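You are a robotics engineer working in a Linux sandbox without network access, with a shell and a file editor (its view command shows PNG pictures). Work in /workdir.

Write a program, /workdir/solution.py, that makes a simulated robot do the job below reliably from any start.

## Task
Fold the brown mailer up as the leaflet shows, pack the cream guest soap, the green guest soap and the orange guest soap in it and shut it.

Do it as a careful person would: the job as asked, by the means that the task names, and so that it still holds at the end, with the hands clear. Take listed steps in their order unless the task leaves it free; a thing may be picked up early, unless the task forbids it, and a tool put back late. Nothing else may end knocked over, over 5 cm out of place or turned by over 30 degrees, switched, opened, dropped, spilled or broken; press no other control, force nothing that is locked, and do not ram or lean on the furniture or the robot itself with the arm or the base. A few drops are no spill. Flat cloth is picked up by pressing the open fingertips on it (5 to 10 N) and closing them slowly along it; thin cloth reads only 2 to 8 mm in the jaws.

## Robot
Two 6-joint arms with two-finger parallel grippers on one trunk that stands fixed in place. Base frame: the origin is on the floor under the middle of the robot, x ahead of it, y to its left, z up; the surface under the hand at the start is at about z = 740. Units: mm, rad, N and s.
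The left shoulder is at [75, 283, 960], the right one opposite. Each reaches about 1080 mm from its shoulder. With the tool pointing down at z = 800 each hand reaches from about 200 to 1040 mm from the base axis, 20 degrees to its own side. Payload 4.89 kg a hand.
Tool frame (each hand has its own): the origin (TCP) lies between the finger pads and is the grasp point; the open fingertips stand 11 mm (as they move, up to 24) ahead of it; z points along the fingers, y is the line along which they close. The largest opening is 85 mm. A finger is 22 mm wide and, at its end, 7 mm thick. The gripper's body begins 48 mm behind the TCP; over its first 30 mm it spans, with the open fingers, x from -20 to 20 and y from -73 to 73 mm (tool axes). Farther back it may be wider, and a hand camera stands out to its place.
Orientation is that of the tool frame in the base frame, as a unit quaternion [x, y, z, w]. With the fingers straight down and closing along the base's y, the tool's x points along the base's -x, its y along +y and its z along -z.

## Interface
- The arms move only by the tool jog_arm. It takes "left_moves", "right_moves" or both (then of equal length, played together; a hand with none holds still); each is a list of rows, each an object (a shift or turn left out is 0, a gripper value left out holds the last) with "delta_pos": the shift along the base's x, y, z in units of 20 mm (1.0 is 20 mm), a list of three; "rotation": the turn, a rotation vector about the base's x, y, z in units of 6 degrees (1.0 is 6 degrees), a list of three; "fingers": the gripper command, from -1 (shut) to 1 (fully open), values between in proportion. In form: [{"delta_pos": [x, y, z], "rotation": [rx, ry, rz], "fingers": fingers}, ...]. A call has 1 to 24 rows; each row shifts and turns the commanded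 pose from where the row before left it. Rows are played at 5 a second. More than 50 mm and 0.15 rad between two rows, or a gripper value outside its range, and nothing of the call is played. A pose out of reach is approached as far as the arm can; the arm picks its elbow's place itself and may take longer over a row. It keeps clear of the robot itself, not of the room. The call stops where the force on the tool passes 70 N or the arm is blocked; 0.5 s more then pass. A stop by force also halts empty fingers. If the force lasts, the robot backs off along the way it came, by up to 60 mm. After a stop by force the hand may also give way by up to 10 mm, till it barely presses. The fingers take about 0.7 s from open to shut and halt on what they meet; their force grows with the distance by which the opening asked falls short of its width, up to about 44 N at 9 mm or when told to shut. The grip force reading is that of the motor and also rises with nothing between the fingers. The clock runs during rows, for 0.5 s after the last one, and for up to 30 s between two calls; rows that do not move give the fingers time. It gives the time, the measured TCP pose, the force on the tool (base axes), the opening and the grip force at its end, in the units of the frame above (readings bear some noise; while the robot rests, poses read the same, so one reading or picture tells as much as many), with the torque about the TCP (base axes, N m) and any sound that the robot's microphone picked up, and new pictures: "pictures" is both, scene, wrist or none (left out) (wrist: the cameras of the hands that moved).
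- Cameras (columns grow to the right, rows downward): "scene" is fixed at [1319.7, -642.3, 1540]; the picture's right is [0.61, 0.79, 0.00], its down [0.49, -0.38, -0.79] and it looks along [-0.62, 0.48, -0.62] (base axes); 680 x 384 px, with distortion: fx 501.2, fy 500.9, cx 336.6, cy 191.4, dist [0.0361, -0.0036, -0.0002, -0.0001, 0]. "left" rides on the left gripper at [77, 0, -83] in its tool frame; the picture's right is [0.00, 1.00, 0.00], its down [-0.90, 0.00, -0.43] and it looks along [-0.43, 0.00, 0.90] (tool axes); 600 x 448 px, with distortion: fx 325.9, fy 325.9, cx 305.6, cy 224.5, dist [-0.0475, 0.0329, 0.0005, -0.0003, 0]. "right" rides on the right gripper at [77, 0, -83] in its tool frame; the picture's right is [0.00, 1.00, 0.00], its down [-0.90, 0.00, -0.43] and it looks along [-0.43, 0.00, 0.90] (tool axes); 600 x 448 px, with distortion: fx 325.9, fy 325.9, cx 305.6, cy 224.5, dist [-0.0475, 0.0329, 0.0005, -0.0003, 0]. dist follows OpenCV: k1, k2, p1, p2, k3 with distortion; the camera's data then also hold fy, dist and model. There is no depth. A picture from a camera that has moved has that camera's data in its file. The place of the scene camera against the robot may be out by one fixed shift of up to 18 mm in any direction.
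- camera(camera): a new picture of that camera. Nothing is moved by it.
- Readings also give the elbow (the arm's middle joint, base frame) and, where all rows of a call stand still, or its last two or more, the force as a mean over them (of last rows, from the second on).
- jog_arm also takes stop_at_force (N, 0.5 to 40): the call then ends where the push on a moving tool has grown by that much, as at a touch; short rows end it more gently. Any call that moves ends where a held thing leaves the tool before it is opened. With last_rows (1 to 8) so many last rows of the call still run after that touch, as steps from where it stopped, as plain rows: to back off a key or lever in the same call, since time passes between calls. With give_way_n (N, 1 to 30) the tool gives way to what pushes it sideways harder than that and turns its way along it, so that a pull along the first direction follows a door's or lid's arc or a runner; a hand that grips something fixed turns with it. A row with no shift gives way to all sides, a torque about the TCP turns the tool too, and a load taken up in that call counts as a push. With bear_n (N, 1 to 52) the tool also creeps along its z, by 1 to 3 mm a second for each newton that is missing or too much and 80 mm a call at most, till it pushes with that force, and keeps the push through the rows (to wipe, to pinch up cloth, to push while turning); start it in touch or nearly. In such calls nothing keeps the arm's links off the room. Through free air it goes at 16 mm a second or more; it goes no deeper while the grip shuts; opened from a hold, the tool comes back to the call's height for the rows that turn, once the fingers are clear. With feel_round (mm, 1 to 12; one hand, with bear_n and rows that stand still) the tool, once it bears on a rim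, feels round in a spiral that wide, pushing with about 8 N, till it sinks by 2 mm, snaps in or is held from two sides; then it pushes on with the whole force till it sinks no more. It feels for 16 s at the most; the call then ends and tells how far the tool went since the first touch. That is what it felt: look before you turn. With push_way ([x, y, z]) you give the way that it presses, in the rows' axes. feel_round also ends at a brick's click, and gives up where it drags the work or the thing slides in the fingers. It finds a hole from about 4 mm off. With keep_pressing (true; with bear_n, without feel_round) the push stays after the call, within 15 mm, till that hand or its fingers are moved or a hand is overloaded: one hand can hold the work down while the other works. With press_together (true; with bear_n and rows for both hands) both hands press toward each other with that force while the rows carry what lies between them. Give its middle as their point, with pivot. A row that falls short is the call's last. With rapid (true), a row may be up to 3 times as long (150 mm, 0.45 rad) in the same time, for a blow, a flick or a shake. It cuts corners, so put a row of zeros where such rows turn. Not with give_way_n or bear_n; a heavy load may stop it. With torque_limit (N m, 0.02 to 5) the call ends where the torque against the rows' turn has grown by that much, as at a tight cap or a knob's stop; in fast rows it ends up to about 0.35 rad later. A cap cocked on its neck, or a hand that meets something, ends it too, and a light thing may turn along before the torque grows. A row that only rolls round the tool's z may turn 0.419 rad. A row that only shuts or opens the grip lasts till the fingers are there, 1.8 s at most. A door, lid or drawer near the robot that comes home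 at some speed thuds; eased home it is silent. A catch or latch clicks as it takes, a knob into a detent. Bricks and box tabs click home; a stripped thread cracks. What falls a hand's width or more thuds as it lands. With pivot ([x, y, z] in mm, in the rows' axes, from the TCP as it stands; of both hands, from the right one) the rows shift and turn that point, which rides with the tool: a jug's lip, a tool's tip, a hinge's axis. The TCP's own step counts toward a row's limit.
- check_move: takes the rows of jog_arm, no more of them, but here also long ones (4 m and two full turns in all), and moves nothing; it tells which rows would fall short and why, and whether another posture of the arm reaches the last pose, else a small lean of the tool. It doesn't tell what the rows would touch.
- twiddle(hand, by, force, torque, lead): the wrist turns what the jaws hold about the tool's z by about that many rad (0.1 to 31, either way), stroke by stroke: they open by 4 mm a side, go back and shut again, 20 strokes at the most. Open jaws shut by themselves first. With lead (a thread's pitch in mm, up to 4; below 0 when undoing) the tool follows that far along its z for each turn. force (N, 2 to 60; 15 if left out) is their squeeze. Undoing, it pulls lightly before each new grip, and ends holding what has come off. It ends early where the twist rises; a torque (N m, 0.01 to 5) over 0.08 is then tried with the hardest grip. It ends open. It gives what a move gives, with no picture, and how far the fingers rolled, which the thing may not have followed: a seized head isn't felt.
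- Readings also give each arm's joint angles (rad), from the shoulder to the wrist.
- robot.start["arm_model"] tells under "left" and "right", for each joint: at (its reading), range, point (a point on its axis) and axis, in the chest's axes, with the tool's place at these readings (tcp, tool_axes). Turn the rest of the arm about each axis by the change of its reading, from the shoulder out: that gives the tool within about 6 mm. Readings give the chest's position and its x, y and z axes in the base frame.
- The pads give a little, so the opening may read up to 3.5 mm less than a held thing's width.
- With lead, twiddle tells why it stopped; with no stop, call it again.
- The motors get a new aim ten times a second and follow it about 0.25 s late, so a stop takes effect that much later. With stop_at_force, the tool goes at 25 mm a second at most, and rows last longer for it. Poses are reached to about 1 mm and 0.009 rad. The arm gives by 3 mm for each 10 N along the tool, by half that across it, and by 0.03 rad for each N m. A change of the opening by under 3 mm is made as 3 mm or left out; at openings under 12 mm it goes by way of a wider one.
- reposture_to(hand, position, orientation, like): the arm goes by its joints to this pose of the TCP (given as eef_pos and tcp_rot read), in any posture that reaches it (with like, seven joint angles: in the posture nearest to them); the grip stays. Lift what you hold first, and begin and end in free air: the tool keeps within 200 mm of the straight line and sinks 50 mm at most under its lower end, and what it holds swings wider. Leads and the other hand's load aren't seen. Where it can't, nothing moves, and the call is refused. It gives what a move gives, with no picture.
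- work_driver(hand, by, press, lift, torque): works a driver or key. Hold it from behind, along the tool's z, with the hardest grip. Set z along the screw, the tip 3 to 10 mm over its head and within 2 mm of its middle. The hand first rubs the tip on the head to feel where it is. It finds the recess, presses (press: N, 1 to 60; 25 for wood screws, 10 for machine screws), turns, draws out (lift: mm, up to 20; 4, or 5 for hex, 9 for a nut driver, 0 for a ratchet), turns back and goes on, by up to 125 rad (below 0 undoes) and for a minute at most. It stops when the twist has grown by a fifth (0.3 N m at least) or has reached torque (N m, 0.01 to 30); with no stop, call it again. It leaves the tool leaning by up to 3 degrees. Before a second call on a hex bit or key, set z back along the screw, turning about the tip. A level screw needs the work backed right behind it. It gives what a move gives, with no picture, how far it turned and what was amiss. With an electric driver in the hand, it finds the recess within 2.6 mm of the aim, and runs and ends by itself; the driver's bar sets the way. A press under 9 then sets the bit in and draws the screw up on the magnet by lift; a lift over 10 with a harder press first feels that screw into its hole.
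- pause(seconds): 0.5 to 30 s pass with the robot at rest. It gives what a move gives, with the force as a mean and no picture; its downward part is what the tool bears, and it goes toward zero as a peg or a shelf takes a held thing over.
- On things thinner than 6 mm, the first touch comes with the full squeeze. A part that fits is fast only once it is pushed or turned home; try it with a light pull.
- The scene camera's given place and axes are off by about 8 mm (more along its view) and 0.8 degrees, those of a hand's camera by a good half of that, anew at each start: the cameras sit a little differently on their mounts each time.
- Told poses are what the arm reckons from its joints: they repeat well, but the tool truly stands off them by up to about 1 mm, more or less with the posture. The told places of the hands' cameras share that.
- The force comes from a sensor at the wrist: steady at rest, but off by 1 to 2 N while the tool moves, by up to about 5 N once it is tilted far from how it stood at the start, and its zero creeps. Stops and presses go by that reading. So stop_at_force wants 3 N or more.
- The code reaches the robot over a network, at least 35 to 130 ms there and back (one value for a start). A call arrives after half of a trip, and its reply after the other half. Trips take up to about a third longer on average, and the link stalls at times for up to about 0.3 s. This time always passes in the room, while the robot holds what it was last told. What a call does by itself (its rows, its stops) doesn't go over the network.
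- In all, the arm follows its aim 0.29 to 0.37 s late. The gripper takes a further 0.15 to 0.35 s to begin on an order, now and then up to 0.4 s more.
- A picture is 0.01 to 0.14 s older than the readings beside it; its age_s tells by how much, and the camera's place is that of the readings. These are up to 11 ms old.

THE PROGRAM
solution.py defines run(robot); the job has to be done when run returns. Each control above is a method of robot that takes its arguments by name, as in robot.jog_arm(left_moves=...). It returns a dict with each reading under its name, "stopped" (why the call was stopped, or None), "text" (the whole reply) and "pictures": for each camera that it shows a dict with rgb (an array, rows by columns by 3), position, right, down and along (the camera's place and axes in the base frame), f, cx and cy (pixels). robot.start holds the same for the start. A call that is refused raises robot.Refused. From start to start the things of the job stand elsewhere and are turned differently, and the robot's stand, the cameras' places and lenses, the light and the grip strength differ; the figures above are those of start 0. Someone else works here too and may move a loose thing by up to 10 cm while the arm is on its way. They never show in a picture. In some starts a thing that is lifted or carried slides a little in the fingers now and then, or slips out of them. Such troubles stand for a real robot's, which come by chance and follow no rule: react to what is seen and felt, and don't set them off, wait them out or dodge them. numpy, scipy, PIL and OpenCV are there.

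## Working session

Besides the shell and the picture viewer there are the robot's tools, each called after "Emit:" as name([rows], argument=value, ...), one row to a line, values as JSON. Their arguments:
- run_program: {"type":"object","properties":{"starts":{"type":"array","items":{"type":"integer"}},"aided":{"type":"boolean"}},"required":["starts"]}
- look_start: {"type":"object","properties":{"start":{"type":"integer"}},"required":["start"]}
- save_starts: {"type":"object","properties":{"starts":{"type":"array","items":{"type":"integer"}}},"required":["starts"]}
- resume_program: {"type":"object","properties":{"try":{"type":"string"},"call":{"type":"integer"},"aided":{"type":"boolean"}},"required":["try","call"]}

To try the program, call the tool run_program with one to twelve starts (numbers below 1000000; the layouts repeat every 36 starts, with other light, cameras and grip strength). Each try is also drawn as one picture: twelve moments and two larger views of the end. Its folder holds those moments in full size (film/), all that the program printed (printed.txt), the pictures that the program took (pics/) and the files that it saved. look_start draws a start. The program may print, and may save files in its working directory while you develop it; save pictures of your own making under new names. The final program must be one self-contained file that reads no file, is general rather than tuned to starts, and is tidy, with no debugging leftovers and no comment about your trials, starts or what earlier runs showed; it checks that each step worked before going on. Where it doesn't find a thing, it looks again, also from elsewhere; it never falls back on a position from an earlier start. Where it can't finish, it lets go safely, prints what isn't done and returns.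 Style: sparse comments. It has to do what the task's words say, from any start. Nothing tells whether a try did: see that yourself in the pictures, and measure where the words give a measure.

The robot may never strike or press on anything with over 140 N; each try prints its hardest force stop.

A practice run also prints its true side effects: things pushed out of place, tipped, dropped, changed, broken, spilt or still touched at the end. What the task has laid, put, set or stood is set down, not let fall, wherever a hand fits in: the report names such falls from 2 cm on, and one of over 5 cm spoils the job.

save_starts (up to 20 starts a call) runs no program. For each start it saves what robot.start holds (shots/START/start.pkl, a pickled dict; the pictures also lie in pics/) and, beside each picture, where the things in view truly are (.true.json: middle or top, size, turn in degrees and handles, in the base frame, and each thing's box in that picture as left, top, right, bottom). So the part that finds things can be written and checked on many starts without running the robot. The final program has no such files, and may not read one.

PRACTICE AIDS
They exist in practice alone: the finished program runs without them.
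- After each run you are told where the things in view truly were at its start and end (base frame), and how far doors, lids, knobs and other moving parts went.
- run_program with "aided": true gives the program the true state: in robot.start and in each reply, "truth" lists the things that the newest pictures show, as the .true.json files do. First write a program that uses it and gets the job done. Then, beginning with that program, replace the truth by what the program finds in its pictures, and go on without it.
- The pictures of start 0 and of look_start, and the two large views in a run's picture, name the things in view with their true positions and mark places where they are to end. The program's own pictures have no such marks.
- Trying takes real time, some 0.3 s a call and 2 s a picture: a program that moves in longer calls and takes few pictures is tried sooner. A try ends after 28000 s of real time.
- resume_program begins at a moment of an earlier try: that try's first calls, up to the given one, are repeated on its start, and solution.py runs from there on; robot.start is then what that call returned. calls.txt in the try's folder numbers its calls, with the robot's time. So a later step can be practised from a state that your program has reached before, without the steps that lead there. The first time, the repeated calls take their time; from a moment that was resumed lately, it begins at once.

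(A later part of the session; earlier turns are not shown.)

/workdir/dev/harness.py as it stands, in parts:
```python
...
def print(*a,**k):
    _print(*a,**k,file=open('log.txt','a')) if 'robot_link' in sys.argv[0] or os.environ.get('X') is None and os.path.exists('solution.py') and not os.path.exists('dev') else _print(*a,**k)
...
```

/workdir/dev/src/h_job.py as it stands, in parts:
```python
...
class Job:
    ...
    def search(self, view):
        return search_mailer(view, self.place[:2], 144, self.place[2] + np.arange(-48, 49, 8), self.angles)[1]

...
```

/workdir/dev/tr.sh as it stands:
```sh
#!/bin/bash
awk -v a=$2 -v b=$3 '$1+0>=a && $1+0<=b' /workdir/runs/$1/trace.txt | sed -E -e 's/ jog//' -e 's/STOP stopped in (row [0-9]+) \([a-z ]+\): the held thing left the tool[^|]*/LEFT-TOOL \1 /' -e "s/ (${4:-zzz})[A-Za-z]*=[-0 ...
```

Emit:
run_program(starts=[0,2,5,20], aided=true)

```text
start 0: the program ran to its end; ended at 774 s after 328 calls; force stops 6, the hardest at 70 N; side effects: none; picture: runs/056_start0/film.png
truly, at the start (base frame, mm): brown mailer middle [790.0, -60.0, 741.0], turned 90.0 degrees; cream guest soap middle [724.0, 289.0, 755.0], turned 100.0 degrees; brown mailer inside top [786.0, -60.0, 743.0], turned 90.0 degrees; green guest soap middle [651.0, 279.0, 755.0], turned 95.0 degrees; orange guest soap middle [578.0, 268.0, 755.0], turned 99.0 degrees; guest soap tray middle [651.0, 279.0, 746.0], turned 98.0 degrees; brown mailer left lid wing middle [624.0, -166.0, 741.0], turned to 0.0 degrees (shut 90.0, open 0.0); brown mailer lid middle [626.0, -60.0, 741.0], turned to -0.0 degrees (shut 90.0, open 0.0); brown mailer left back ear middle [708.0, -180.0, 741.0], turned to 0.0 degrees (shut 90.0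, open 0.0); brown mailer tuck flap middle [548.0, -60.0, 741.0], turned to -0.0 degrees (shut 90.0, open 0.0); brown mailer back wall middle [707.0, -60.0, 741.0], turned to -0.0 degrees (shut 90.0, open 0.0); brown mailer left outer wall middle [790.0, -185.0, 741.0], turned to -0.0 degrees (shut 90.0, open 0.0); brown mailer left wall top middle [790.0, -215.0, 741.0], turned to 0.0 degrees (shut 90.0, open 0.0); brown mailer right lid wing middle [624.0, 46.0, 741.0], turned to 0.0 degrees (shut 90.0, open 0.0); brown mailer left inner wall middle [790.0, -244.0, 741.0], turned to 0.0 degrees (shut 90.0, open 0.0); brown mailer right inner wall middle [790.0, 124.0, 741.0], turned to 0.0 degrees (shut 90.0, open 0.0)
truly, at the end (base frame, mm): brown mailer middle [420.0, 29.0, 741.0], turned 90.0 degrees; cream guest soap middle [724.0, 289.0, 755.0], turned 100.0 degrees; brown mailer inside top [416.0, 29.0, 743.0], turned 90.0 degrees; green guest soap middle [651.0, 279.0, 755.0], turned 95.0 degrees; orange guest soap middle [578.0, 268.0, 755.0], turned 99.0 degrees; mailer leaflet middle [504.0, -493.0, 873.0], turned 92.0 degrees; brown mailer left lid wing middle [361.0, -77.0, 851.0], turned to 0.1 degrees (shut 90.0, open 0.0); brown mailer left wall top middle [420.0, -66.0, 795.0], turned to 79.8 degrees (shut 90.0, open 0.0); brown mailer tuck flap middle [368.0, 29.0, 925.0], turned to 24.9 degrees (shut 90.0, open 0.0); brown mailer left front ear middle [452.0, -66.0, 767.0], turned to 89.5 degrees (shut 90.0, open 0.0); brown mailer left outer wall middle [420.0, -69.0, 768.0], turned to 89.5 degrees (shut 90.0, open 0.0); brown mailer left inner wall middle [420.0, -62.0, 770.0], turned to 99.3 degrees (shut 90.0, open 0.0); brown mailer left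 back ear middle [388.0, -66.0, 767.0], turned to 89.5 degrees (shut 90.0, open 0.0); brown mailer lid middle [361.0, 29.0, 849.0], turned to -0.6 degrees (shut 90.0, open 0.0); guest soap tray middle [651.0, 279.0, 746.0], turned 98.0 degrees; brown mailer right inner wall middle [420.0, 213.0, 743.0], turned to 2.1 degrees (shut 90.0, open 0.0)
truly, parts that move: brown mailer left lid wing turns from 90 (shut) to 0 (open) degrees: 0 at the start, 0 to 0.1 on the way, 0.1 at the end; brown mailer lid turns from 90 (shut) to 0 (open) degrees: -0 at the start, -1.2 to 11.2 on the way, -0.6 at the end; brown mailer left back ear turns from 90 (shut) to 0 (open) degrees: 0 at the start, -12.2 to 157.5 on the way, 89.5 at the end; brown mailer tuck flap turns from 90 (shut) to 0 (open) degrees: -0 at the start, -0 to 89.8 on the way, 24.9 at the end; brown mailer back wall turns from 90 (shut) to 0 (open) degrees: -0 at the start, -0.1 to 148.1 on the way, 88.7 at the end; brown mailer left outer wall turns from 90 (shut) to 0 (open) degrees: -0 at the start, -0.1 to 91.1 on the way, 89.5 at the end; brown mailer left wall top turns from 90 (shut) to 0 (open) degrees: 0 at the start, -2.2 to 89.3 on the way, 79.8 at the end; brown mailer right lid wing turns from 90 (shut) to 0 (open) degrees: 0 at the start, -17.2 to 1.4 on the way, -5.5 at the end
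TROUBLE rolling the left wall it did not come out right in four attempts

start 2: the program ran to its end; ended at 776 s after 322 calls; force stops 0; side effects: none; picture: runs/056_start2/film.png
truly, at the start (base frame, mm): brown mailer middle [890.0, -160.0, 741.0], turned 90.0 degrees; cream guest soap middle [783.0, 165.0, 755.0], turned -26.0 degrees; brown mailer inside top [886.0, -160.0, 743.0], turned 90.0 degrees; green guest soap middle [818.0, 230.0, 755.0], turned -31.0 degrees; orange guest soap middle [852.0, 296.0, 755.0], turned -27.0 degrees; brown mailer left lid wing middle [724.0, -266.0, 741.0], turned to 0.0 degrees (shut 90.0, open 0.0); brown mailer tuck flap middle [648.0, -160.0, 741.0], turned to -0.0 degrees (shut 90.0, open 0.0); brown mailer lid middle [725.0, -160.0, 741.0], turned to -0.0 degrees (shut 90.0, open 0.0); brown mailer left back ear middle [808.0, -280.0, 741.0], turned to 0.0 degrees (shut 90.0, open 0.0); guest soap tray middle [818.0, 230.0, 746.0], turned -28.0 degrees; brown mailer back wall middle [807.0, -160.0, 741.0], turned to -0.0 degrees (shut 90.0, open 0.0); mailer leaflet middle [629.0, -599.0, 873.0], turned 88.0 degrees; brown mailer left outer wall middle [890.0, -285.0, 741.0], turned to -0.0 degrees (shut 90.0, open 0.0); brown mailer left wall top middle [890.0, -315.0, 741.0], turned to 0.0 degrees (shut 90.0, open 0.0); brown mailer left inner wall middle [890.0, -344.0, 741.0], turned to 0.0 degrees (shut 90.0, open 0.0); brown mailer right lid wing middle [724.0, -54.0, 741.0], turned to 0.0 degrees (shut 90.0, open 0.0)
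truly, at the end (base frame, mm): brown mailer middle [553.0, 7.0, 741.0], turned 92.0 degrees; cream guest soap middle [545.0, -45.0, 754.0], turned -177.0 degrees; brown mailer inside top [549.0, 7.0, 743.0], turned 92.0 degrees; green guest soap middle [542.0, 60.0, 754.0], turned -179.0 degrees; orange guest soap middle [852.0, 296.0, 755.0], turned -27.0 degrees; brown mailer tuck flap middle [502.0, 6.0, 925.0], turned to 28.2 degrees (shut 90.0, open 0.0); brown mailer lid middle [494.0, 5.0, 849.0], turned to -1.4 degrees (shut 90.0, open 0.0); brown mailer left lid wing middle [497.0, -101.0, 851.0], turned to 0.1 degrees (shut 90.0, open 0.0); brown mailer front wall middle [610.0, 9.0, 768.0], turned to 89.3 degrees (shut 90.0, open 0.0); brown mailer right lid wing middle [488.0, 111.0, 851.0], turned to -8.5 degrees (shut 90.0, open 0.0); brown mailer left wall top middle [556.0, -88.0, 795.0], turned to 82.9 degrees (shut 90.0, open 0.0); brown mailer right wall top middle [551.0, 102.0, 795.0], turned to 80.9 degrees (shut 90.0, open 0.0); brown mailer left front ear middle [588.0, -87.0, 767.0], turned to 89.5 degrees (shut 90.0, open 0.0); brown mailer right front ear middle [583.0, 103.0, 767.0], turned to 89.5 degrees (shut 90.0, open 0.0); brown mailer left inner wall middle [556.0, -84.0, 769.0], turned to 96.2 degrees (shut 90.0, open 0.0); brown mailer right inner wall middle [551.0, 99.0, 770.0], turned to 98.2 degrees (shut 90.0, open 0.0)
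truly, parts that move: brown mailer left lid wing turns from 90 (shut) to 0 (open) degrees: 0 at the start, 0 to 0.1 on the way, 0.1 at the end; brown mailer tuck flap turns from 90 (shut) to 0 (open) degrees: -0 at the start, -0 to 90.4 on the way, 28.2 at the end; brown mailer lid turns from 90 (shut) to 0 (open) degrees: -0 at the start, -1.4 to 11.1 on the way, -1.4 at the end; brown mailer left back ear turns from 90 (shut) to 0 (open) degrees: 0 at the start, -36.7 to 156.4 on the way, 89.5 at the end; brown mailer back wall turns from 90 (shut) to 0 (open) degrees: -0 at the start, -0.1 to 150.3 on the way, 89.3 at the end; brown mailer left outer wall turns from 90 (shut) to 0 (open) degrees: -0 at the start, -0.1 to 90.7 on the way, 89.5 at the end; brown mailer left wall top turns from 90 (shut) to 0 (open) degrees: 0 at the start, -2.4 to 92.9 on the way, 82.9 at the end; brown mailer left inner wall turns from 90 (shut) to 0 (open) degrees: 0 at the start, 0 to 108.8 on the way, 96.2 at the end
TROUBLE packing the green soap the green soap is not to be seen

start 5: the program ran to its end; ended at 606 s after 247 calls; force stops 0; side effects: none; picture: runs/056_start5/film.png
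truly, at the start (base frame, mm): brown mailer middle [740.0, -60.0, 741.0], turned 90.0 degrees; cream guest soap middle [680.0, 243.0, 755.0], turned -1.0 degrees; brown mailer inside top [736.0, -60.0, 743.0], turned 90.0 degrees; green guest soap middle [685.0, 317.0, 755.0], turned -6.0 degrees; orange guest soap middle [689.0, 391.0, 755.0], turned -2.0 degrees; guest soap tray middle [685.0, 317.0, 746.0], turned -3.0 degrees; brown mailer left lid wing middle [574.0, -166.0, 741.0], turned to 0.0 degrees (shut 90.0, open 0.0); brown mailer lid middle [576.0, -60.0, 741.0], turned to -0.0 degrees (shut 90.0, open 0.0); brown mailer tuck flap middle [498.0, -60.0, 741.0], turned to -0.0 degrees (shut 90.0, open 0.0); brown mailer left back ear middle [658.0, -180.0, 741.0], turned to 0.0 degrees (shut 90.0, open 0.0); brown mailer back wall middle [657.0, -60.0, 741.0], turned to -0.0 degrees (shut 90.0, open 0.0); brown mailer right inner wall middle [740.0, 124.0, 741.0], turned to 0.0 degrees (shut 90.0, open 0.0); brown mailer right wall top middle [740.0, 95.0, 741.0], turned to 0.0 degrees (shut 90.0, open 0.0); brown mailer left outer wall middle [740.0, -185.0, 741.0], turned to -0.0 degrees (shut 90.0, open 0.0); brown mailer right lid wing middle [574.0, 46.0, 741.0], turned to 0.0 degrees (shut 90.0, open 0.0); brown mailer left wall top middle [740.0, -215.0, 741.0], turned to 0.0 degrees (shut 90.0, open 0.0)
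truly, at the end (base frame, mm): brown mailer middle [372.0, 228.0, 741.0], turned 89.0 degrees; cream guest soap middle [680.0, 243.0, 755.0], turned -1.0 degrees; brown mailer inside top [368.0, 228.0, 743.0], turned 89.0 degrees; green guest soap middle [685.0, 317.0, 755.0], turned -6.0 degrees; orange guest soap middle [689.0, 391.0, 755.0], turned -2.0 degrees; brown mailer right inner wall middle [374.0, 412.0, 742.0], turned to 0.7 degrees (shut 90.0, open 0.0); brown mailer right front ear middle [438.0, 346.0, 766.0], turned to -13.9 degrees (shut 90.0, open 0.0); brown mailer right lid wing middle [304.0, 335.0, 850.0], turned to -0.7 degrees (shut 90.0, open 0.0); brown mailer right wall top middle [373.0, 382.0, 742.0], turned to -0.7 degrees (shut 90.0, open 0.0); brown mailer right outer wall middle [373.0, 353.0, 742.0], turned to 0.7 degrees (shut 90.0, open 0.0); brown mailer right back ear middle [309.0, 347.0, 766.0], turned to -11.8 degrees (shut 90.0, open 0.0); brown mailer left lid wing middle [302.0, 122.0, 850.0], turned to 0.1 degrees (shut 90.0, open 0.0); brown mailer tuck flap middle [306.0, 228.0, 925.0], turned to 25.2 degrees (shut 90.0, open 0.0); brown mailer left wall top middle [371.0, 132.0, 795.0], turned to 77.0 degrees (shut 90.0, open 0.0); brown mailer left front ear middle [406.0, 132.0, 769.0], turned to 89.4 degrees (shut 90.0, open 0.0); brown mailer lid middle [304.0, 228.0, 849.0], turned to 0.8 degrees (shut 90.0, open 0.0)
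truly, parts that move: brown mailer left lid wing turns from 90 (shut) to 0 (open) degrees: 0 at the start, 0 to 0.1 on the way, 0.1 at the end; brown mailer lid turns from 90 (shut) to 0 (open) degrees: -0 at the start, -0 to 12.1 on the way, 0.8 at the end; brown mailer tuck flap turns from 90 (shut) to 0 (open) degrees: -0 at the start, -0 to 89.7 on the way, 25.2 at the end; brown mailer left back ear turns from 90 (shut) to 0 (open) degrees: 0 at the start, -27.8 to 155.2 on the way, 89.4 at the end; brown mailer back wall turns from 90 (shut) to 0 (open) degrees: -0 at the start, -0.1 to 148 on the way, 83.4 at the end; brown mailer right inner wall turns from 90 (shut) to 0 (open) degrees: 0 at the start, 0 to 1 on the way, 0.7 at the end; brown mailer right wall top turns from 90 (shut) to 0 (open) degrees: 0 at the start, -0.9 to 0 on the way, -0.7 at the end; brown mailer left outer wall turns from 90 (shut) to 0 (open) degrees: -0 at the start, -0.1 to 90.5 on the way, 89.6 at the end
TROUBLE rolling the right wall it did not come out right in four attempts

start 20: the program ran to its end; ended at 762 s after 314 calls; force stops 0; side effects: none; picture: runs/056_start20/film.png
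truly, at the start (base frame, mm): brown mailer middle [890.0, -210.0, 741.0], turned 90.0 degrees; cream guest soap middle [715.0, 141.0, 755.0], turned -62.0 degrees; brown mailer inside top [886.0, -210.0, 743.0], turned 90.0 degrees; green guest soap middle [781.0, 173.0, 755.0], turned -67.0 degrees; orange guest soap middle [848.0, 206.0, 755.0], turned -63.0 degrees; brown mailer tuck flap middle [648.0, -210.0, 741.0], turned to -0.0 degrees (shut 90.0, open 0.0); brown mailer lid middle [726.0, -210.0, 741.0], turned to -0.0 degrees (shut 90.0, open 0.0); brown mailer right lid wing middle [724.0, -104.0, 741.0], turned to 0.0 degrees (shut 90.0, open 0.0); brown mailer left lid wing middle [724.0, -316.0, 741.0], turned to 0.0 degrees (shut 90.0, open 0.0); guest soap tray middle [781.0, 173.0, 746.0], turned -64.0 degrees; brown mailer back wall middle [807.0, -210.0, 741.0], turned to -0.0 degrees (shut 90.0, open 0.0); brown mailer right back ear middle [808.0, -90.0, 741.0], turned to 0.0 degrees (shut 90.0, open 0.0); brown mailer left back ear middle [808.0, -330.0, 741.0], turned to 0.0 degrees (shut 90.0, open 0.0)
truly, at the end (base frame, mm): brown mailer middle [519.0, -5.0, 741.0], turned 92.0 degrees; cream guest soap middle [513.0, -57.0, 754.0], turned -178.0 degrees; brown mailer inside top [515.0, -5.0, 743.0], turned 92.0 degrees; green guest soap middle [510.0, 44.0, 754.0], turned -179.0 degrees; orange guest soap middle [848.0, 206.0, 755.0], turned -63.0 degrees; brown mailer tuck flap middle [470.0, -7.0, 924.0], turned to 30.8 degrees (shut 90.0, open 0.0); brown mailer lid middle [460.0, -7.0, 849.0], turned to -1.1 degrees (shut 90.0, open 0.0); brown mailer left lid wing middle [464.0, -113.0, 851.0], turned to 0.1 degrees (shut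 90.0, open 0.0); brown mailer front wall middle [576.0, -3.0, 768.0], turned to 89.3 degrees (shut 90.0, open 0.0); brown mailer right lid wing middle [456.0, 99.0, 851.0], turned to -0.6 degrees (shut 90.0, open 0.0); brown mailer left wall top middle [522.0, -100.0, 795.0], turned to 82.9 degrees (shut 90.0, open 0.0); brown mailer right wall top middle [516.0, 90.0, 795.0], turned to 81.9 degrees (shut 90.0, open 0.0); brown mailer left front ear middle [554.0, -99.0, 767.0], turned to 89.5 degrees (shut 90.0, open 0.0); brown mailer right front ear middle [548.0, 91.0, 767.0], turned to 89.5 degrees (shut 90.0, open 0.0); brown mailer left inner wall middle [522.0, -96.0, 769.0], turned to 96.3 degrees (shut 90.0, open 0.0); brown mailer left outer wall middle [522.0, -103.0, 768.0], turned to 89.5 degrees (shut 90.0, open 0.0)
truly, parts that move: brown mailer tuck flap turns from 90 (shut) to 0 (open) degrees: -0 at the start, -0 to 89.6 on the way, 30.8 at the end; brown mailer lid turns from 90 (shut) to 0 (open) degrees: -0 at the start, -1.2 to 10.6 on the way, -1.1 at the end; brown mailer right lid wing turns from 90 (shut) to 0 (open) degrees: 0 at the start, -13.7 to 1.2 on the way, -0.6 at the end; brown mailer left lid wing turns from 90 (shut) to 0 (open) degrees: 0 at the start, 0 to 0.1 on the way, 0.1 at the end; brown mailer back wall turns from 90 (shut) to 0 (open) degrees: -0 at the start, -0.1 to 148.1 on the way, 89.3 at the end; brown mailer right back ear turns from 90 (shut) to 0 (open) degrees: 0 at the start, -27.8 to 154.8 on the way, 89.5 at the end; brown mailer left back ear turns from 90 (shut) to 0 (open) degrees: 0 at the start, -27.8 to 155.2 on the way, 89.5 at the end; brown mailer right outer wall turns from 90 (shut) to 0 (open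) degrees: -0 at the start, -0.2 to 90.4 on the way, 89.5 at the end
TROUBLE packing the green soap the green soap is not to be seen
```

```bash
cd /workdir; cat > dev/lg.sh <<'E'
#!/bin/bash
# compact log: steps, failures, large errors
for r in "$@"; do echo "== $r"; python3 - $r <<'P'
import sys,re
o=''
for l in open(f'/workdir/runs/{sys.argv[1]}/log.txt'):
    l=l.rstrip()
    m=re.match(r'(\w+)\[(.*)\] -> (\w+) #(\d+)',l)
    if m: o+=f" {m[1][:12]}{m[2].replace(chr(39),'')}{'' if m[3]=='True' else '!FAIL'}#{m[4]}"; continue
    m=re.match(r'\s+#(\d+) (\w+) moved \[(.*?)\] err \[(.*?)\](.*)',l)
    if m:
        mv,er=[list(map(float,x.split())) for x in (m[3],m[4])]; an=[x for x in re.findall(r'\w+=-?\d+\([-+]\d+\)',m[5]) if abs(int(re.search(r'\((.*)\)',x)[1]))>7]
        if m[2]!='True' or max(map(abs,er[:2]))>3 or abs(er[2])>1.5 or an or max(map(abs,mv[:2]))>19 or abs(mv[2])>4: o+=f'\n   #{m[1]} {m[2]} moved {mv} err {er} {" ".join(an)}\n'
        continue
    m=re.match(r'\s+(cream|green|orange) (\d+) (\S+) \[.*\] err \[(.*)\] z=(\d+)',l)
    if m:
        e=list(map(float,m[4].split())); d=max(map(abs,e[:2])); o+=f" ({m[1][0]}{m[2]}:{m[3]}{'x' if d>20 else '' if d<4 else f' e{d:.0f}'})"; continue
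    if l.startswith('TAG'): o+=l[4:]; continue
    o+='\n'+l[:150]+'\n'
print(re.sub(r'\n+','\n',o))
P
done
E
chmod +x dev/lg.sh; dev/lg.sh 056_start{0,2,5,20}
```

```text
== 056_start0
1798402641_5673_490
   #12 True moved [1.3, -0.6, 0.2] err [-3.1, -0.0, -0.2] 
 survey#12 bring_blank#43 raise_back_w#62 raise_front_#87 square_back_#105 make_room#116
   #135 True moved [2.1, -1.5, 0.4] err [-2.0, 1.8, -0.3] flap=25(+9)
 fold_ears-1#136
   STOP 143 stopped in row 6 (left hand): the force on the tool passed its limit at 70 N (the readings are from after the stop); the commanded pose is
  BLOCKED fold_side #143 stopped in row 6 (left hand): the force on the tool passed its limit at 70 N (the readings are from
   STOP 158 stopped in row 6 (left hand): the force on the tool passed its limit at 70 N (the readings are from after the stop); the commanded pose is
  BLOCKED fold_side #158 stopped in row 6 (left hand): the force on the tool passed its limit at 70 N (the readings are from
 fold_side-1!FAIL#208 fold_side-1#231 make_room#241 fold_ears1#261
   STOP 271 stopped in row 3 (left hand): the force on the tool passed its limit at 70 N (the readings are from after the stop); the commanded pose is
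  BLOCKED fold_side #272 stopped in row 3 (left hand): the force on the tool passed its limit at 70 N (the readings are from
   STOP 287 stopped in row 3 (left hand): the force on the tool passed its limit at 70 N (the readings are from after the stop); the commanded pose is
  BLOCKED fold_side #288 stopped in row 3 (left hand): the force on the tool passed its limit at 70 N (the readings are from
   STOP 303 stopped in row 4 (left hand): the force on the tool passed its limit at 70 N (the readings are from after the stop); the commanded pose is
  BLOCKED fold_side #304 stopped in row 4 (left hand): the force on the tool passed its limit at 70 N (the readings are from
   STOP 319 stopped in row 6 (left hand): the force on the tool passed its limit at 70 N (the readings are from after the stop); the commanded pose is
  BLOCKED fold_side #320 stopped in row 6 (left hand): the force on the tool passed its limit at 70 N (the readings are from
TROUBLE rolling the left wall it did not come out right in four attempts

== 056_start2
1798402641_5689_479 survey#12 bring_blank#44 raise_back_w#63 raise_front_!FAIL#91 raise_front_#116 square_back_#134 make_room#144
   #163 True moved [-0.3, -0.6, 0.1] err [1.4, 0.7, 0.1] lid=1(-9) flap=25(-357)
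 fold_ears-1#164
   #206 True moved [-0.4, 1.3, -0.1] err [1.0, -0.1, 0.2] flap=25(-366)
 fold_side-1#207 make_room#207
   #226 True moved [-1.0, -0.9, -0.2] err [1.8, 0.7, 0.3] flap=25(-367)
 fold_ears1#227
   #269 True moved [-2.8, -2.7, 1.7] err [-0.1, -0.3, -0.3] flap=28(-372)
 fold_side1#270 make_room#270 (c70:0.15x) (c240:0.73) (c130:0.71) (c70:0.60) packcream#290 (g70:0.15x) (g240:0.84) (g130:0.72) (g70:0.14x) (g240:0.09x) (g240:-0.02x) (g240:0.07x) (g240:0.39) (g240:-0.03x) (g240:-0.14x)
TROUBLE packing the green soap the green soap is not to be seen

== 056_start5
1798402641_5693_538
   #12 True moved [1.5, 2.6, 0.5] err [-3.0, -4.1, -0.5] 
 survey#12
   #15 True moved [3.0, 4.1, 0.5] err [-3.1, -2.6, -0.5] 
   #20 True moved [3.1, 2.6, 0.5] err [-3.0, -3.2, -0.6] 
 bring_blank#43 raise_back_w#62 raise_front_#87 square_back_#105 make_room#116
   #135 True moved [4.0, 1.3, 0.6] err [-3.6, -1.0, -0.7] lid=1(-8) flap=25(+29)
 fold_ears-1#136
   #177 True moved [3.6, 2.0, 0.7] err [-3.5, 0.1, -1.2] 
 fold_side-1!FAIL#178
   #200 True moved [3.5, -0.1, 1.2] err [-3.8, 1.0, -1.1] 
 fold_side-1!FAIL#201
   #223 True moved [3.8, -1.0, 0.1] err [-3.9, 0.1, -0.2] 
 fold_side-1!FAIL#224
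   #246 True moved [4.9, 0.9, 0.2] err [-4.5, 0.1, -0.3] 
 fold_side-1!FAIL#247
TROUBLE rolling the right wall it did not come out right in four attempts

== 056_start20
1798402641_5681_603 survey#12 bring_blank!FAIL#33 bring_blank#65 raise_back_w#84 raise_front_#109 square_back_#127 make_room#137
   #156 True moved [2.6, -0.8, -0.2] err [-3.0, 0.8, 0.2] flap=25(+24)
 fold_ears-1#157 fold_side-1#199 make_room#199
   #218 True moved [2.1, -1.1, -0.2] err [-3.2, 1.3, 0.3] 
 fold_ears1#219 fold_side1#262 make_room#262 (c70:0.19x) (c240:0.61) (c130:0.59) (c70:0.61) packcream#282 (g70:0.19x) (g240:0.80) (g130:0.74) (g70:0.28) (g240:0.14x) (g240:0.19x) (g240:0.17x) (g240:0.31) (g240:0.05x) (g240:-0.06x)
TROUBLE packing the green soap the green soap is not to be seen
```

```bash
cd /workdir && dev/tr.sh 056_start0 137 146 'L|flap|lid|R' 200; echo; dev/tr.sh 056_start0 183 203 'L|flap|lid' | sed -E 's/l\[[^)]*\)//; s/ d=.*//'; echo; dev/tr.sh 056_start0 266 273 'R|flap|lid|back|front' 220
```

```text
137 t=337 L[15 35 105 -90 7 6] w0.0 F(0 -0 1) r[63 -319 330 60 -0 -0] w60.0 F(0 0 0)  | front=83 back=83 d=[ 2.  -1.8  0.3]
138 t=338 L[5 35 14 -90 7 6] w0.0 F(0 -0 1) r[63 -319 330 60 -0 -0] w60.0 F(0 0 0)  | front=83 back=83 d=[ 2.  -1.8  0.3]
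139 t=340 L[5 35 4 -90 7 6] w0.0 F(-5 -0 27) r[63 -319 330 60 -0 -0] w60.0 F(0 -0 0)  | front=83 back=83 d=[ 2.  -1.8  0.3]
140 t=341 L[5 35 4 -90 7 5] w0.0 F(-5 1 39) r[63 -319 330 60 -0 -0] w60.0 F(0 0 0)  | front=83 back=83 d=[ 2.  -1.8  0.3]
141 t=344 l[5 35 4 -90 7 5] w0.0 F(-3 -1 40) R[-2 -229 76 90 0 0] w0.0 F(0 0 0)  | front=83 back=83 d=[ 2.  -1.8  0.3]
142 t=345 l[5 35 4 -90 7 5] w0.0 F(-3 -1 39) R[-2 -231 9 90 -0 -0] w0.0 F(0 0 0)  | front=83 back=83 d=[ 2.  -1.8  0.3]
143 t=347 l[5 36 4 -90 7 5] w0.0 F(-1 1 6) R[-2 -219 -0 90 -0 1] w0.0 F(-0 0 2)  STOP stopped in row 6 (left hand): the force on the tool passed its limit at 70 N (the readings | front=83 back=83 d=[2
144 t=350 l[5 36 4 -90 7 5] w0.0 F(-1 0 5) R[-2 -218 150 90 -0 1] w0.0 F(0 0 -0)  | front=83 back=83 d=[2.  2.2 0.3]
145 t=353 L[23 49 151 -90 7 5] w0.0 F(0 -0 0) r[-2 -218 149 90 -0 1] w0.0 F(0 -0 -0)  | front=83 back=83 d=[2.  2.2 0.3]
146 t=356 L[61 358 234 -59 -0 -0] w60.0 F(-0 -1 0) r[-2 -218 149 90 -0 1] w0.0 F(-0 0 0)  | back=83 front=83 d=[2.  2.2 0.3]

183 pau t=442  r[-2 -97 86 180 -0 0] w2.8 F(0 -2 -9)  | Rinner=2 Rtop=-2 front=83 back=83 Router=90 RbackE=93 RfrontE=90
184 t=444  R[-2 -106 79 180 0 -0] w49.6 F(1 -0 0)  | Rinner=24 front=83 back=83 Router=62 RbackE=93 RfrontE=85
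185 t=445  R[-2 -121 125 180 0 -0] w49.6 F(-0 0 -0)  | front=83 back=83 Rinner=25 RbackE=93
186 t=446  R[-2 -186 71 180 0 0] w0.0 F(0 0 0)  | Rinner=25 front=83 back=83 Router=50 RbackE=93
187 t=448  R[-2 -105 66 180 0 0] w0.0 F(0 -1 1)  | Rinner=33 Rtop=3 Router=88 front=82 RbackE=93 back=83 RfrontE=89
188 t=450  R[-1 -91 56 180 -0 -0] w0.0 F(-3 1 23)  | Rtop=79 Rinner=30 Router=91 RbackE=96 RfrontE=96 front=82 back=83
189 pau t=457  r[-1 -91 56 180 -0 -0] w0.0 F(-2 0 22)  | Rtop=84 Rinner=28 Router=91 RbackE=96 RfrontE=97 front=83 back=83
190 t=458  R[-2 -93 59 180 0 0] w0.0 F(1 -0 1)  | Rtop=60 Rinner=28 Router=89 RbackE=93 front=83 RfrontE=89 back=83
191 t=459  R[-2 -106 55 180 0 -0] w59.6 F(0 -0 1)  | Rtop=61 Rinner=39 Router=79 RbackE=93 RfrontE=87 front=83 back=83
192 t=461  R[-1 -104 48 180 -0 -1] w60.4 F(-1 3 10)  | Rtop=52 Rinner=66 Router=82 RbackE=99 RfrontE=88 front=83 back=84
193 t=463  R[-2 -82 43 180 0 0] w42.0 F(1 -0 1)  | Rtop=68 Rinner=54 Router=86 RbackE=93 RfrontE=89 front=83 back=87
194 t=464  R[-2 -83 30 180 0 -0] w34.0 F(1 0 2)  | Rtop=80 Rinner=59 Router=88 RbackE=93 RfrontE=89 front=83 back=87
195 t=466  R[-2 -89 13 180 0 -0] w23.6 F(1 1 1)  | Rinner=74 Router=89 Rtop=89 RbackE=89 RfrontE=89 front=84 back=87
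196 t=468  R[-2 -94 14 179 0 -0] w9.6 F(2 4 1)  | Rinner=111 Router=90 Rtop=69 RbackE=90 RfrontE=90 front=84 back=87
197 t=471  R[-2 -94 14 179 0 0] w9.6 F(-7 -3 33)  | Rinner=110 Router=90 Rtop=70 RbackE=90 RfrontE=90 front=84 back=87
198 t=472  R[-1 -94 13 179 -0 0] w9.6 F(-9 -6 42)  | Rinner=107 Router=90 Rtop=73 RbackE=90 RfrontE=90 front=84 back=87
199 t=474  R[-1 -96 13 180 -0 -0] w38.0 F(0 0 -0)  | Rinner=105 Router=90 Rtop=74 RbackE=90 RfrontE=90 front=84 back=87
200 t=476  R[-2 -151 129 180 0 -0] w38.0 F(0 0 0)  | front=84 back=86 Rtop=74 Rinner=104
201 t=481  R[63 -320 325 60 -0 -0] w59.6 F(0 0 0)  | front=84 back=86 Rinner=104 Rtop=74 Router=90
202 t=483 L[14 44 112 -90 7 6] w0.0 F(-0 -0 0) r[64 -320 329 60 -0 -0] w59.6 F(0 0 0)  | front=84 back=86 Rtop=74 Rinner=104
203 t=486 L[60 352 234 -60 -0 0] w60.0 F(0 -1 1) r[64 -319 329 60 -0 -0] w59.6 F(0 0 0)  | Rtop=74 RfrontE=90 Router=90

266 t=644 L[0 229 73 -90 -0 0] w0.0 F(0 -1 1) r[3 -35 3 90 7 -6] w0.0 F(-3 -2 37)  | d=[ 2.  -1.7  0.3]
267 t=645 L[0 231 6 -90 -0 0] w0.0 F(-0 -1 1) r[3 -35 3 90 7 -6] w0.0 F(-2 -2 36)  | d=[ 2.  -1.7  0.3]
268 t=647 L[1 218 0 -90 -0 -0] w0.0 F(-4 18 14) r[4 -35 3 90 7 -6] w0.0 F(-2 -3 36)  | d=[ 2.  -1.7  0.3]
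269 t=649 L[1 211 25 -90 -0 -1] w0.0 F(-3 21 8) r[4 -36 3 90 7 -6] w0.0 F(-1 -7 36)  | Linner=16 Ltop=12 d=[ 2.  -3.7  0.3]
270 t=651 L[0 231 6 -90 -0 0] w0.0 F(-0 -0 1) r[4 -36 3 90 7 -6] w0.0 F(-2 -6 36)  | Linner=2 d=[ 2.  -3.7  0.3]
271 t=652 L[0 229 1 -90 0 0] w0.0 F(-2 -1 1) r[4 -36 4 90 7 -6] w0.0 F(-2 1 6)  STOP stopped in row 3 (left hand): the force on the tool passed its limit at 70 N (the readings | Linner=2 d=[ 2.  -3.7  0.3]
272 t=652 l[1 229 0 -90 -0 0] w0.0 F(-0 -0 1) R[4 -36 3 90 7 -6] w0.0 F(-8 -5 39)  | Linner=2 d=[ 2.  -3.7  0.3]
273 t=655 L[1 230 150 -90 -0 0] w0.0 F(-1 -1 0) r[4 -36 3 90 7 -6] w0.0 F(-7 -5 39)  | LfrontE=88 LbackE=93 d=[ 2.  -3.7  0.3]
```

```bash
cd /workdir && dev/tr.sh 056_start2 69 81 'L|flap|lid|R|back' 150; echo; dev/tr.sh 056_start20 21 33 'L|lid|R' 150; echo;  dev/tr.sh 056_start5 161 172 'L|flap|lid' | sed -E 's/l\[[^)]*\)//; s/ d=.*//'; dev/tr.sh 056_start5 187 193 'L|flap|lid' | sed -E 's/l\[[^)]*\)//; s/ d=.*//'
```

```text
69 t=159 l[-23 66 6 -90 -11 26] w0.0 F(-14 3 43) R[132 24 70 -0 -0 -0] w0.0 F(-1 -0 0)  | d=[-1.9 -0.3 -0.4]
70 t=160 l[-23 66 6 -90 -11 26] w0.0 F(-14 3 44) R[133 24 7 0 -0 -0] w0.0 F(-0 -0 0)  | d=[-0.9 -0.3 -0.4]
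71 t=162 l[-23 66 6 -90 -11 26] w0.0 F(-14 3 43) R[119 24 -0 -0 -1 -0] w0.0 F(8 -0 4)  | d=[-0.9 -0.3 -0.4]
72 t=164 l[-23 66 6 -90 -11 26] w0.0 F(-15 3 44) R[104 24 22 -0 -0 -0] w0.0 F(-1 -0 0)  | front=3 d=[-2.9 -1.3 -1.4]
73 t=166 l[-23 66 6 -90 -11 26] w0.0 F(-14 3 44) R[133 24 8 -0 -0 -0] w0.0 F(-1 0 1)  | front=3 d=[-2.9 -1.3 -1.4]
74 t=168 l[-23 66 6 -90 -11 26] w0.0 F(-15 2 44) R[118 23 0 -0 -1 -0] w0.0 F(16 -0 2)  | front=3 d=[-2.9 -1.3 -1.4]
75 t=171 l[-24 66 6 -90 -11 26] w0.0 F(-16 3 44) R[109 22 25 -0 -1 0] w0.0 F(19 -5 5)  | front=32 d=[-4.9 -1.3 -2.4]
76 t=172 l[-23 66 6 -90 -11 26] w0.0 F(-15 2 44) R[134 25 8 -0 -0 -0] w0.0 F(-0 -0 0)  | front=11 d=[-4.9 -1.3 -2.4]
77 t=174 l[-23 66 6 -90 -11 26] w0.0 F(-15 3 44) R[116 24 -0 -0 -0 -0] w0.0 F(4 -1 2)  | front=11 d=[-4.9 -1.3 -2.4]
78 t=177 l[-23 66 6 -90 -11 26] w0.0 F(-14 2 43) R[71 25 43 -0 -0 -0] w0.0 F(-0 -0 0)  | front=11 d=[-4.9 -1.3 -2.4]
79 t=179 l[-23 66 6 -90 -11 26] w0.0 F(-13 2 43) R[127 25 79 -0 -0 -0] w0.0 F(-1 -0 0)  | front=11 d=[-4.9 -2.3 -2.4]
80 t=180 l[-23 66 7 -90 -11 26] w0.0 F(-13 2 43) R[123 25 29 -0 -0 -0] w0.0 F(-0 -0 1)  | front=11 d=[-3.9 -2.3 -2.4]
81 t=183 l[-23 66 7 -90 -11 26] w0.0 F(-12 2 44) R[30 25 20 -0 -0 -0] w0.0 F(-0 -1 -0)  | front=11 d=[-3.9 -2.3 -2.4]

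21 t=36 l[-150 59 7 -45 -1 31] w0.0 F(1 1 41) R[-286 40 70 -0 0 -0] w0.0 F(-0 -1 0)  |  d=[ 1.6 -1.8 -0.1]
22 t=38 l[-150 59 7 -45 -1 31] w0.0 F(1 0 40) R[-289 40 8 -0 0 -0] w0.0 F(0 0 0)  |  d=[ 1.6 -1.8 -0.1]
23 t=40 l[-150 59 7 -45 -1 31] w0.0 F(2 0 40) R[-275 40 -0 -0 1 0] w0.0 F(-14 -2 9)  |  d=[ 1.6 -1.8 -0.1]
24 t=42 l[-149 59 7 -45 -1 31] w0.0 F(5 -0 39) R[-270 39 19 -0 2 0] w0.0 F(-21 -3 3)  | flap=24 d=[ 3.6 -0.8 -0.1]
25 t=44 l[-149 59 7 -45 -1 31] w0.0 F(4 -0 40) R[-289 40 8 -0 0 -0] w0.0 F(1 -1 -0)  | flap=6 d=[ 3.6 -0.8 -0.1]
26 t=46 l[-149 59 7 -45 -1 31] w0.0 F(5 -0 40) R[-274 40 0 -0 0 0] w0.0 F(-9 -2 4)  | flap=5 d=[ 3.6 -0.8 -0.1]
27 t=48 l[-149 59 7 -45 -1 31] w0.0 F(4 -0 40) R[-232 39 39 -0 0 -0] w0.0 F(-1 -1 -0)  | flap=8 d=[ 3.6 -0.8 -0.1]
28 t=50 l[-149 59 7 -45 -1 31] w0.0 F(4 -0 40) R[-283 39 80 -0 0 0] w0.0 F(0 -1 -0)  | flap=8 d=[ 3.6 -0.8 -0.1]
29 t=53 l[-149 59 7 -45 -1 31] w0.0 F(4 0 41) R[-231 35 14 90 0 0] w59.6 F(0 -1 1)  | flap=8 d=[ 3.6 -0.8 -0.1]
30 t=56 l[-149 59 7 -45 -1 31] w0.0 F(4 -0 40) R[-219 35 26 90 -0 0] w0.0 F(-1 -1 -0)  | flap=8 d=[ 3.6 -0.8 -0.1]
31 t=58 L[-155 107 104 -45 -0 30] w0.0 F(-0 0 1) r[-218 35 20 90 -0 0] w0.0 F(-0 -0 0)  | flap=8 d=[0.6 1.2 0.9]
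32 t=63 L[-407 769 235 -60 -0 0] w59.1 F(0 -0 0) r[-219 35 20 90 -0 0] w0.0 F(-1 -0 -0)  | flap=8 d=[0.6 1.2 0.9]
33 t=68 l[-406 769 240 -60 0 0] w59.1 F(-0 -1 1) R[-410 -320 326 60 -0 0] w59.6 F(0 -0 0)  |  d=[0.6 1.2 0.9]

161 t=407  R[-1 -104 57 180 -0 0] w59.5 F(1 -0 0)  | Rtop=57 Rinner=32 Router=87 RbackE=90 front=82 RfrontE=89 back=82
162 t=408  R[-0 -104 46 180 -0 -0] w59.5 F(-0 -0 2)  | Rtop=74 Router=86 Rinner=50 RbackE=90 RfrontE=89 front=82 back=82
163 t=411  R[-1 -80 45 180 -0 -0] w41.9 F(-0 -1 -0)  | Rtop=68 Rinner=51 Router=86 RbackE=89 RfrontE=89 front=82 back=82
164 t=412  R[-1 -82 31 180 -0 0] w33.6 F(1 1 2)  | Rtop=76 Rinner=61 Router=88 RbackE=90 RfrontE=89 front=82 back=82
165 t=414  R[-1 -87 16 180 -0 -0] w23.7 F(-0 2 1)  | Rinner=83 Router=88 Rtop=79 RbackE=89 RfrontE=89 front=83 back=83
166 t=416  R[-0 -93 15 180 -0 -0] w9.3 F(-2 1 0)  | Rinner=110 Router=90 Rtop=70 RbackE=90 RfrontE=90 front=83 back=83
167 t=419  R[-0 -93 14 180 -0 -0] w9.3 F(-6 -4 28)  | Rinner=110 Router=90 Rtop=70 RbackE=90 RfrontE=90 front=83 back=83
168 t=420  R[0 -93 13 180 -0 -0] w9.3 F(-8 -6 38)  | Rinner=106 Router=90 Rtop=75 RbackE=90 RfrontE=90 front=83 back=83
169 t=423  R[-0 -93 14 180 -0 -0] w38.1 F(0 0 -0)  | Rinner=105 Router=90 Rtop=74 RbackE=90 RfrontE=90 front=83 back=83
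170 t=425  R[-0 -149 131 180 -0 -0] w38.1 F(-0 0 -0)  | front=83 back=83 Rtop=74 Rinner=105
171 t=430  R[116 -317 328 61 -0 0] w59.2 F(-0 0 -0)  | front=83 back=83 Rinner=105 Rtop=74 RfrontE=90
172 t=431 L[15 45 110 -90 7 6] w0.0 F(-0 -0 0) r[117 -317 331 61 0 0] w59.2 F(-0 0 -0)  | front=83 back=83 Rtop=74 Rinner=105
187 t=466  R[-0 -82 32 180 0 0] w34.9 F(-0 -2 1)  | Rtop=73 Rinner=106 Router=90 RbackE=90 RfrontE=90 front=83 back=83
188 t=468  R[-0 -88 16 180 -0 -0] w23.7 F(0 -2 2)  | Rinner=107 Router=90 Rtop=72 RbackE=90 RfrontE=90 front=83 back=83
189 t=470  R[-0 -95 15 180 -0 0] w9.3 F(1 -2 -0)  | Rinner=108 Router=90 Rtop=72 RbackE=90 RfrontE=90 front=83 back=83
190 t=472  R[-0 -95 15 181 -0 0] w9.3 F(-5 -9 30)  | Rinner=108 Router=90 Rtop=73 RbackE=90 RfrontE=90 front=83 back=83
191 t=474  R[-0 -95 13 181 -0 0] w9.6 F(-6 -11 39)  | Rinner=103 Router=90 Rtop=78 RbackE=90 RfrontE=90 front=83 back=83
192 t=476  R[-1 -94 15 180 0 0] w38.4 F(0 0 -0)  | Rinner=103 Router=90 Rtop=76 RbackE=90 RfrontE=89 front=83 back=83
193 t=479  R[0 -149 132 180 0 -0] w38.4 F(-0 0 -1)  | front=83 back=83 Rtop=76 Rinner=103
```

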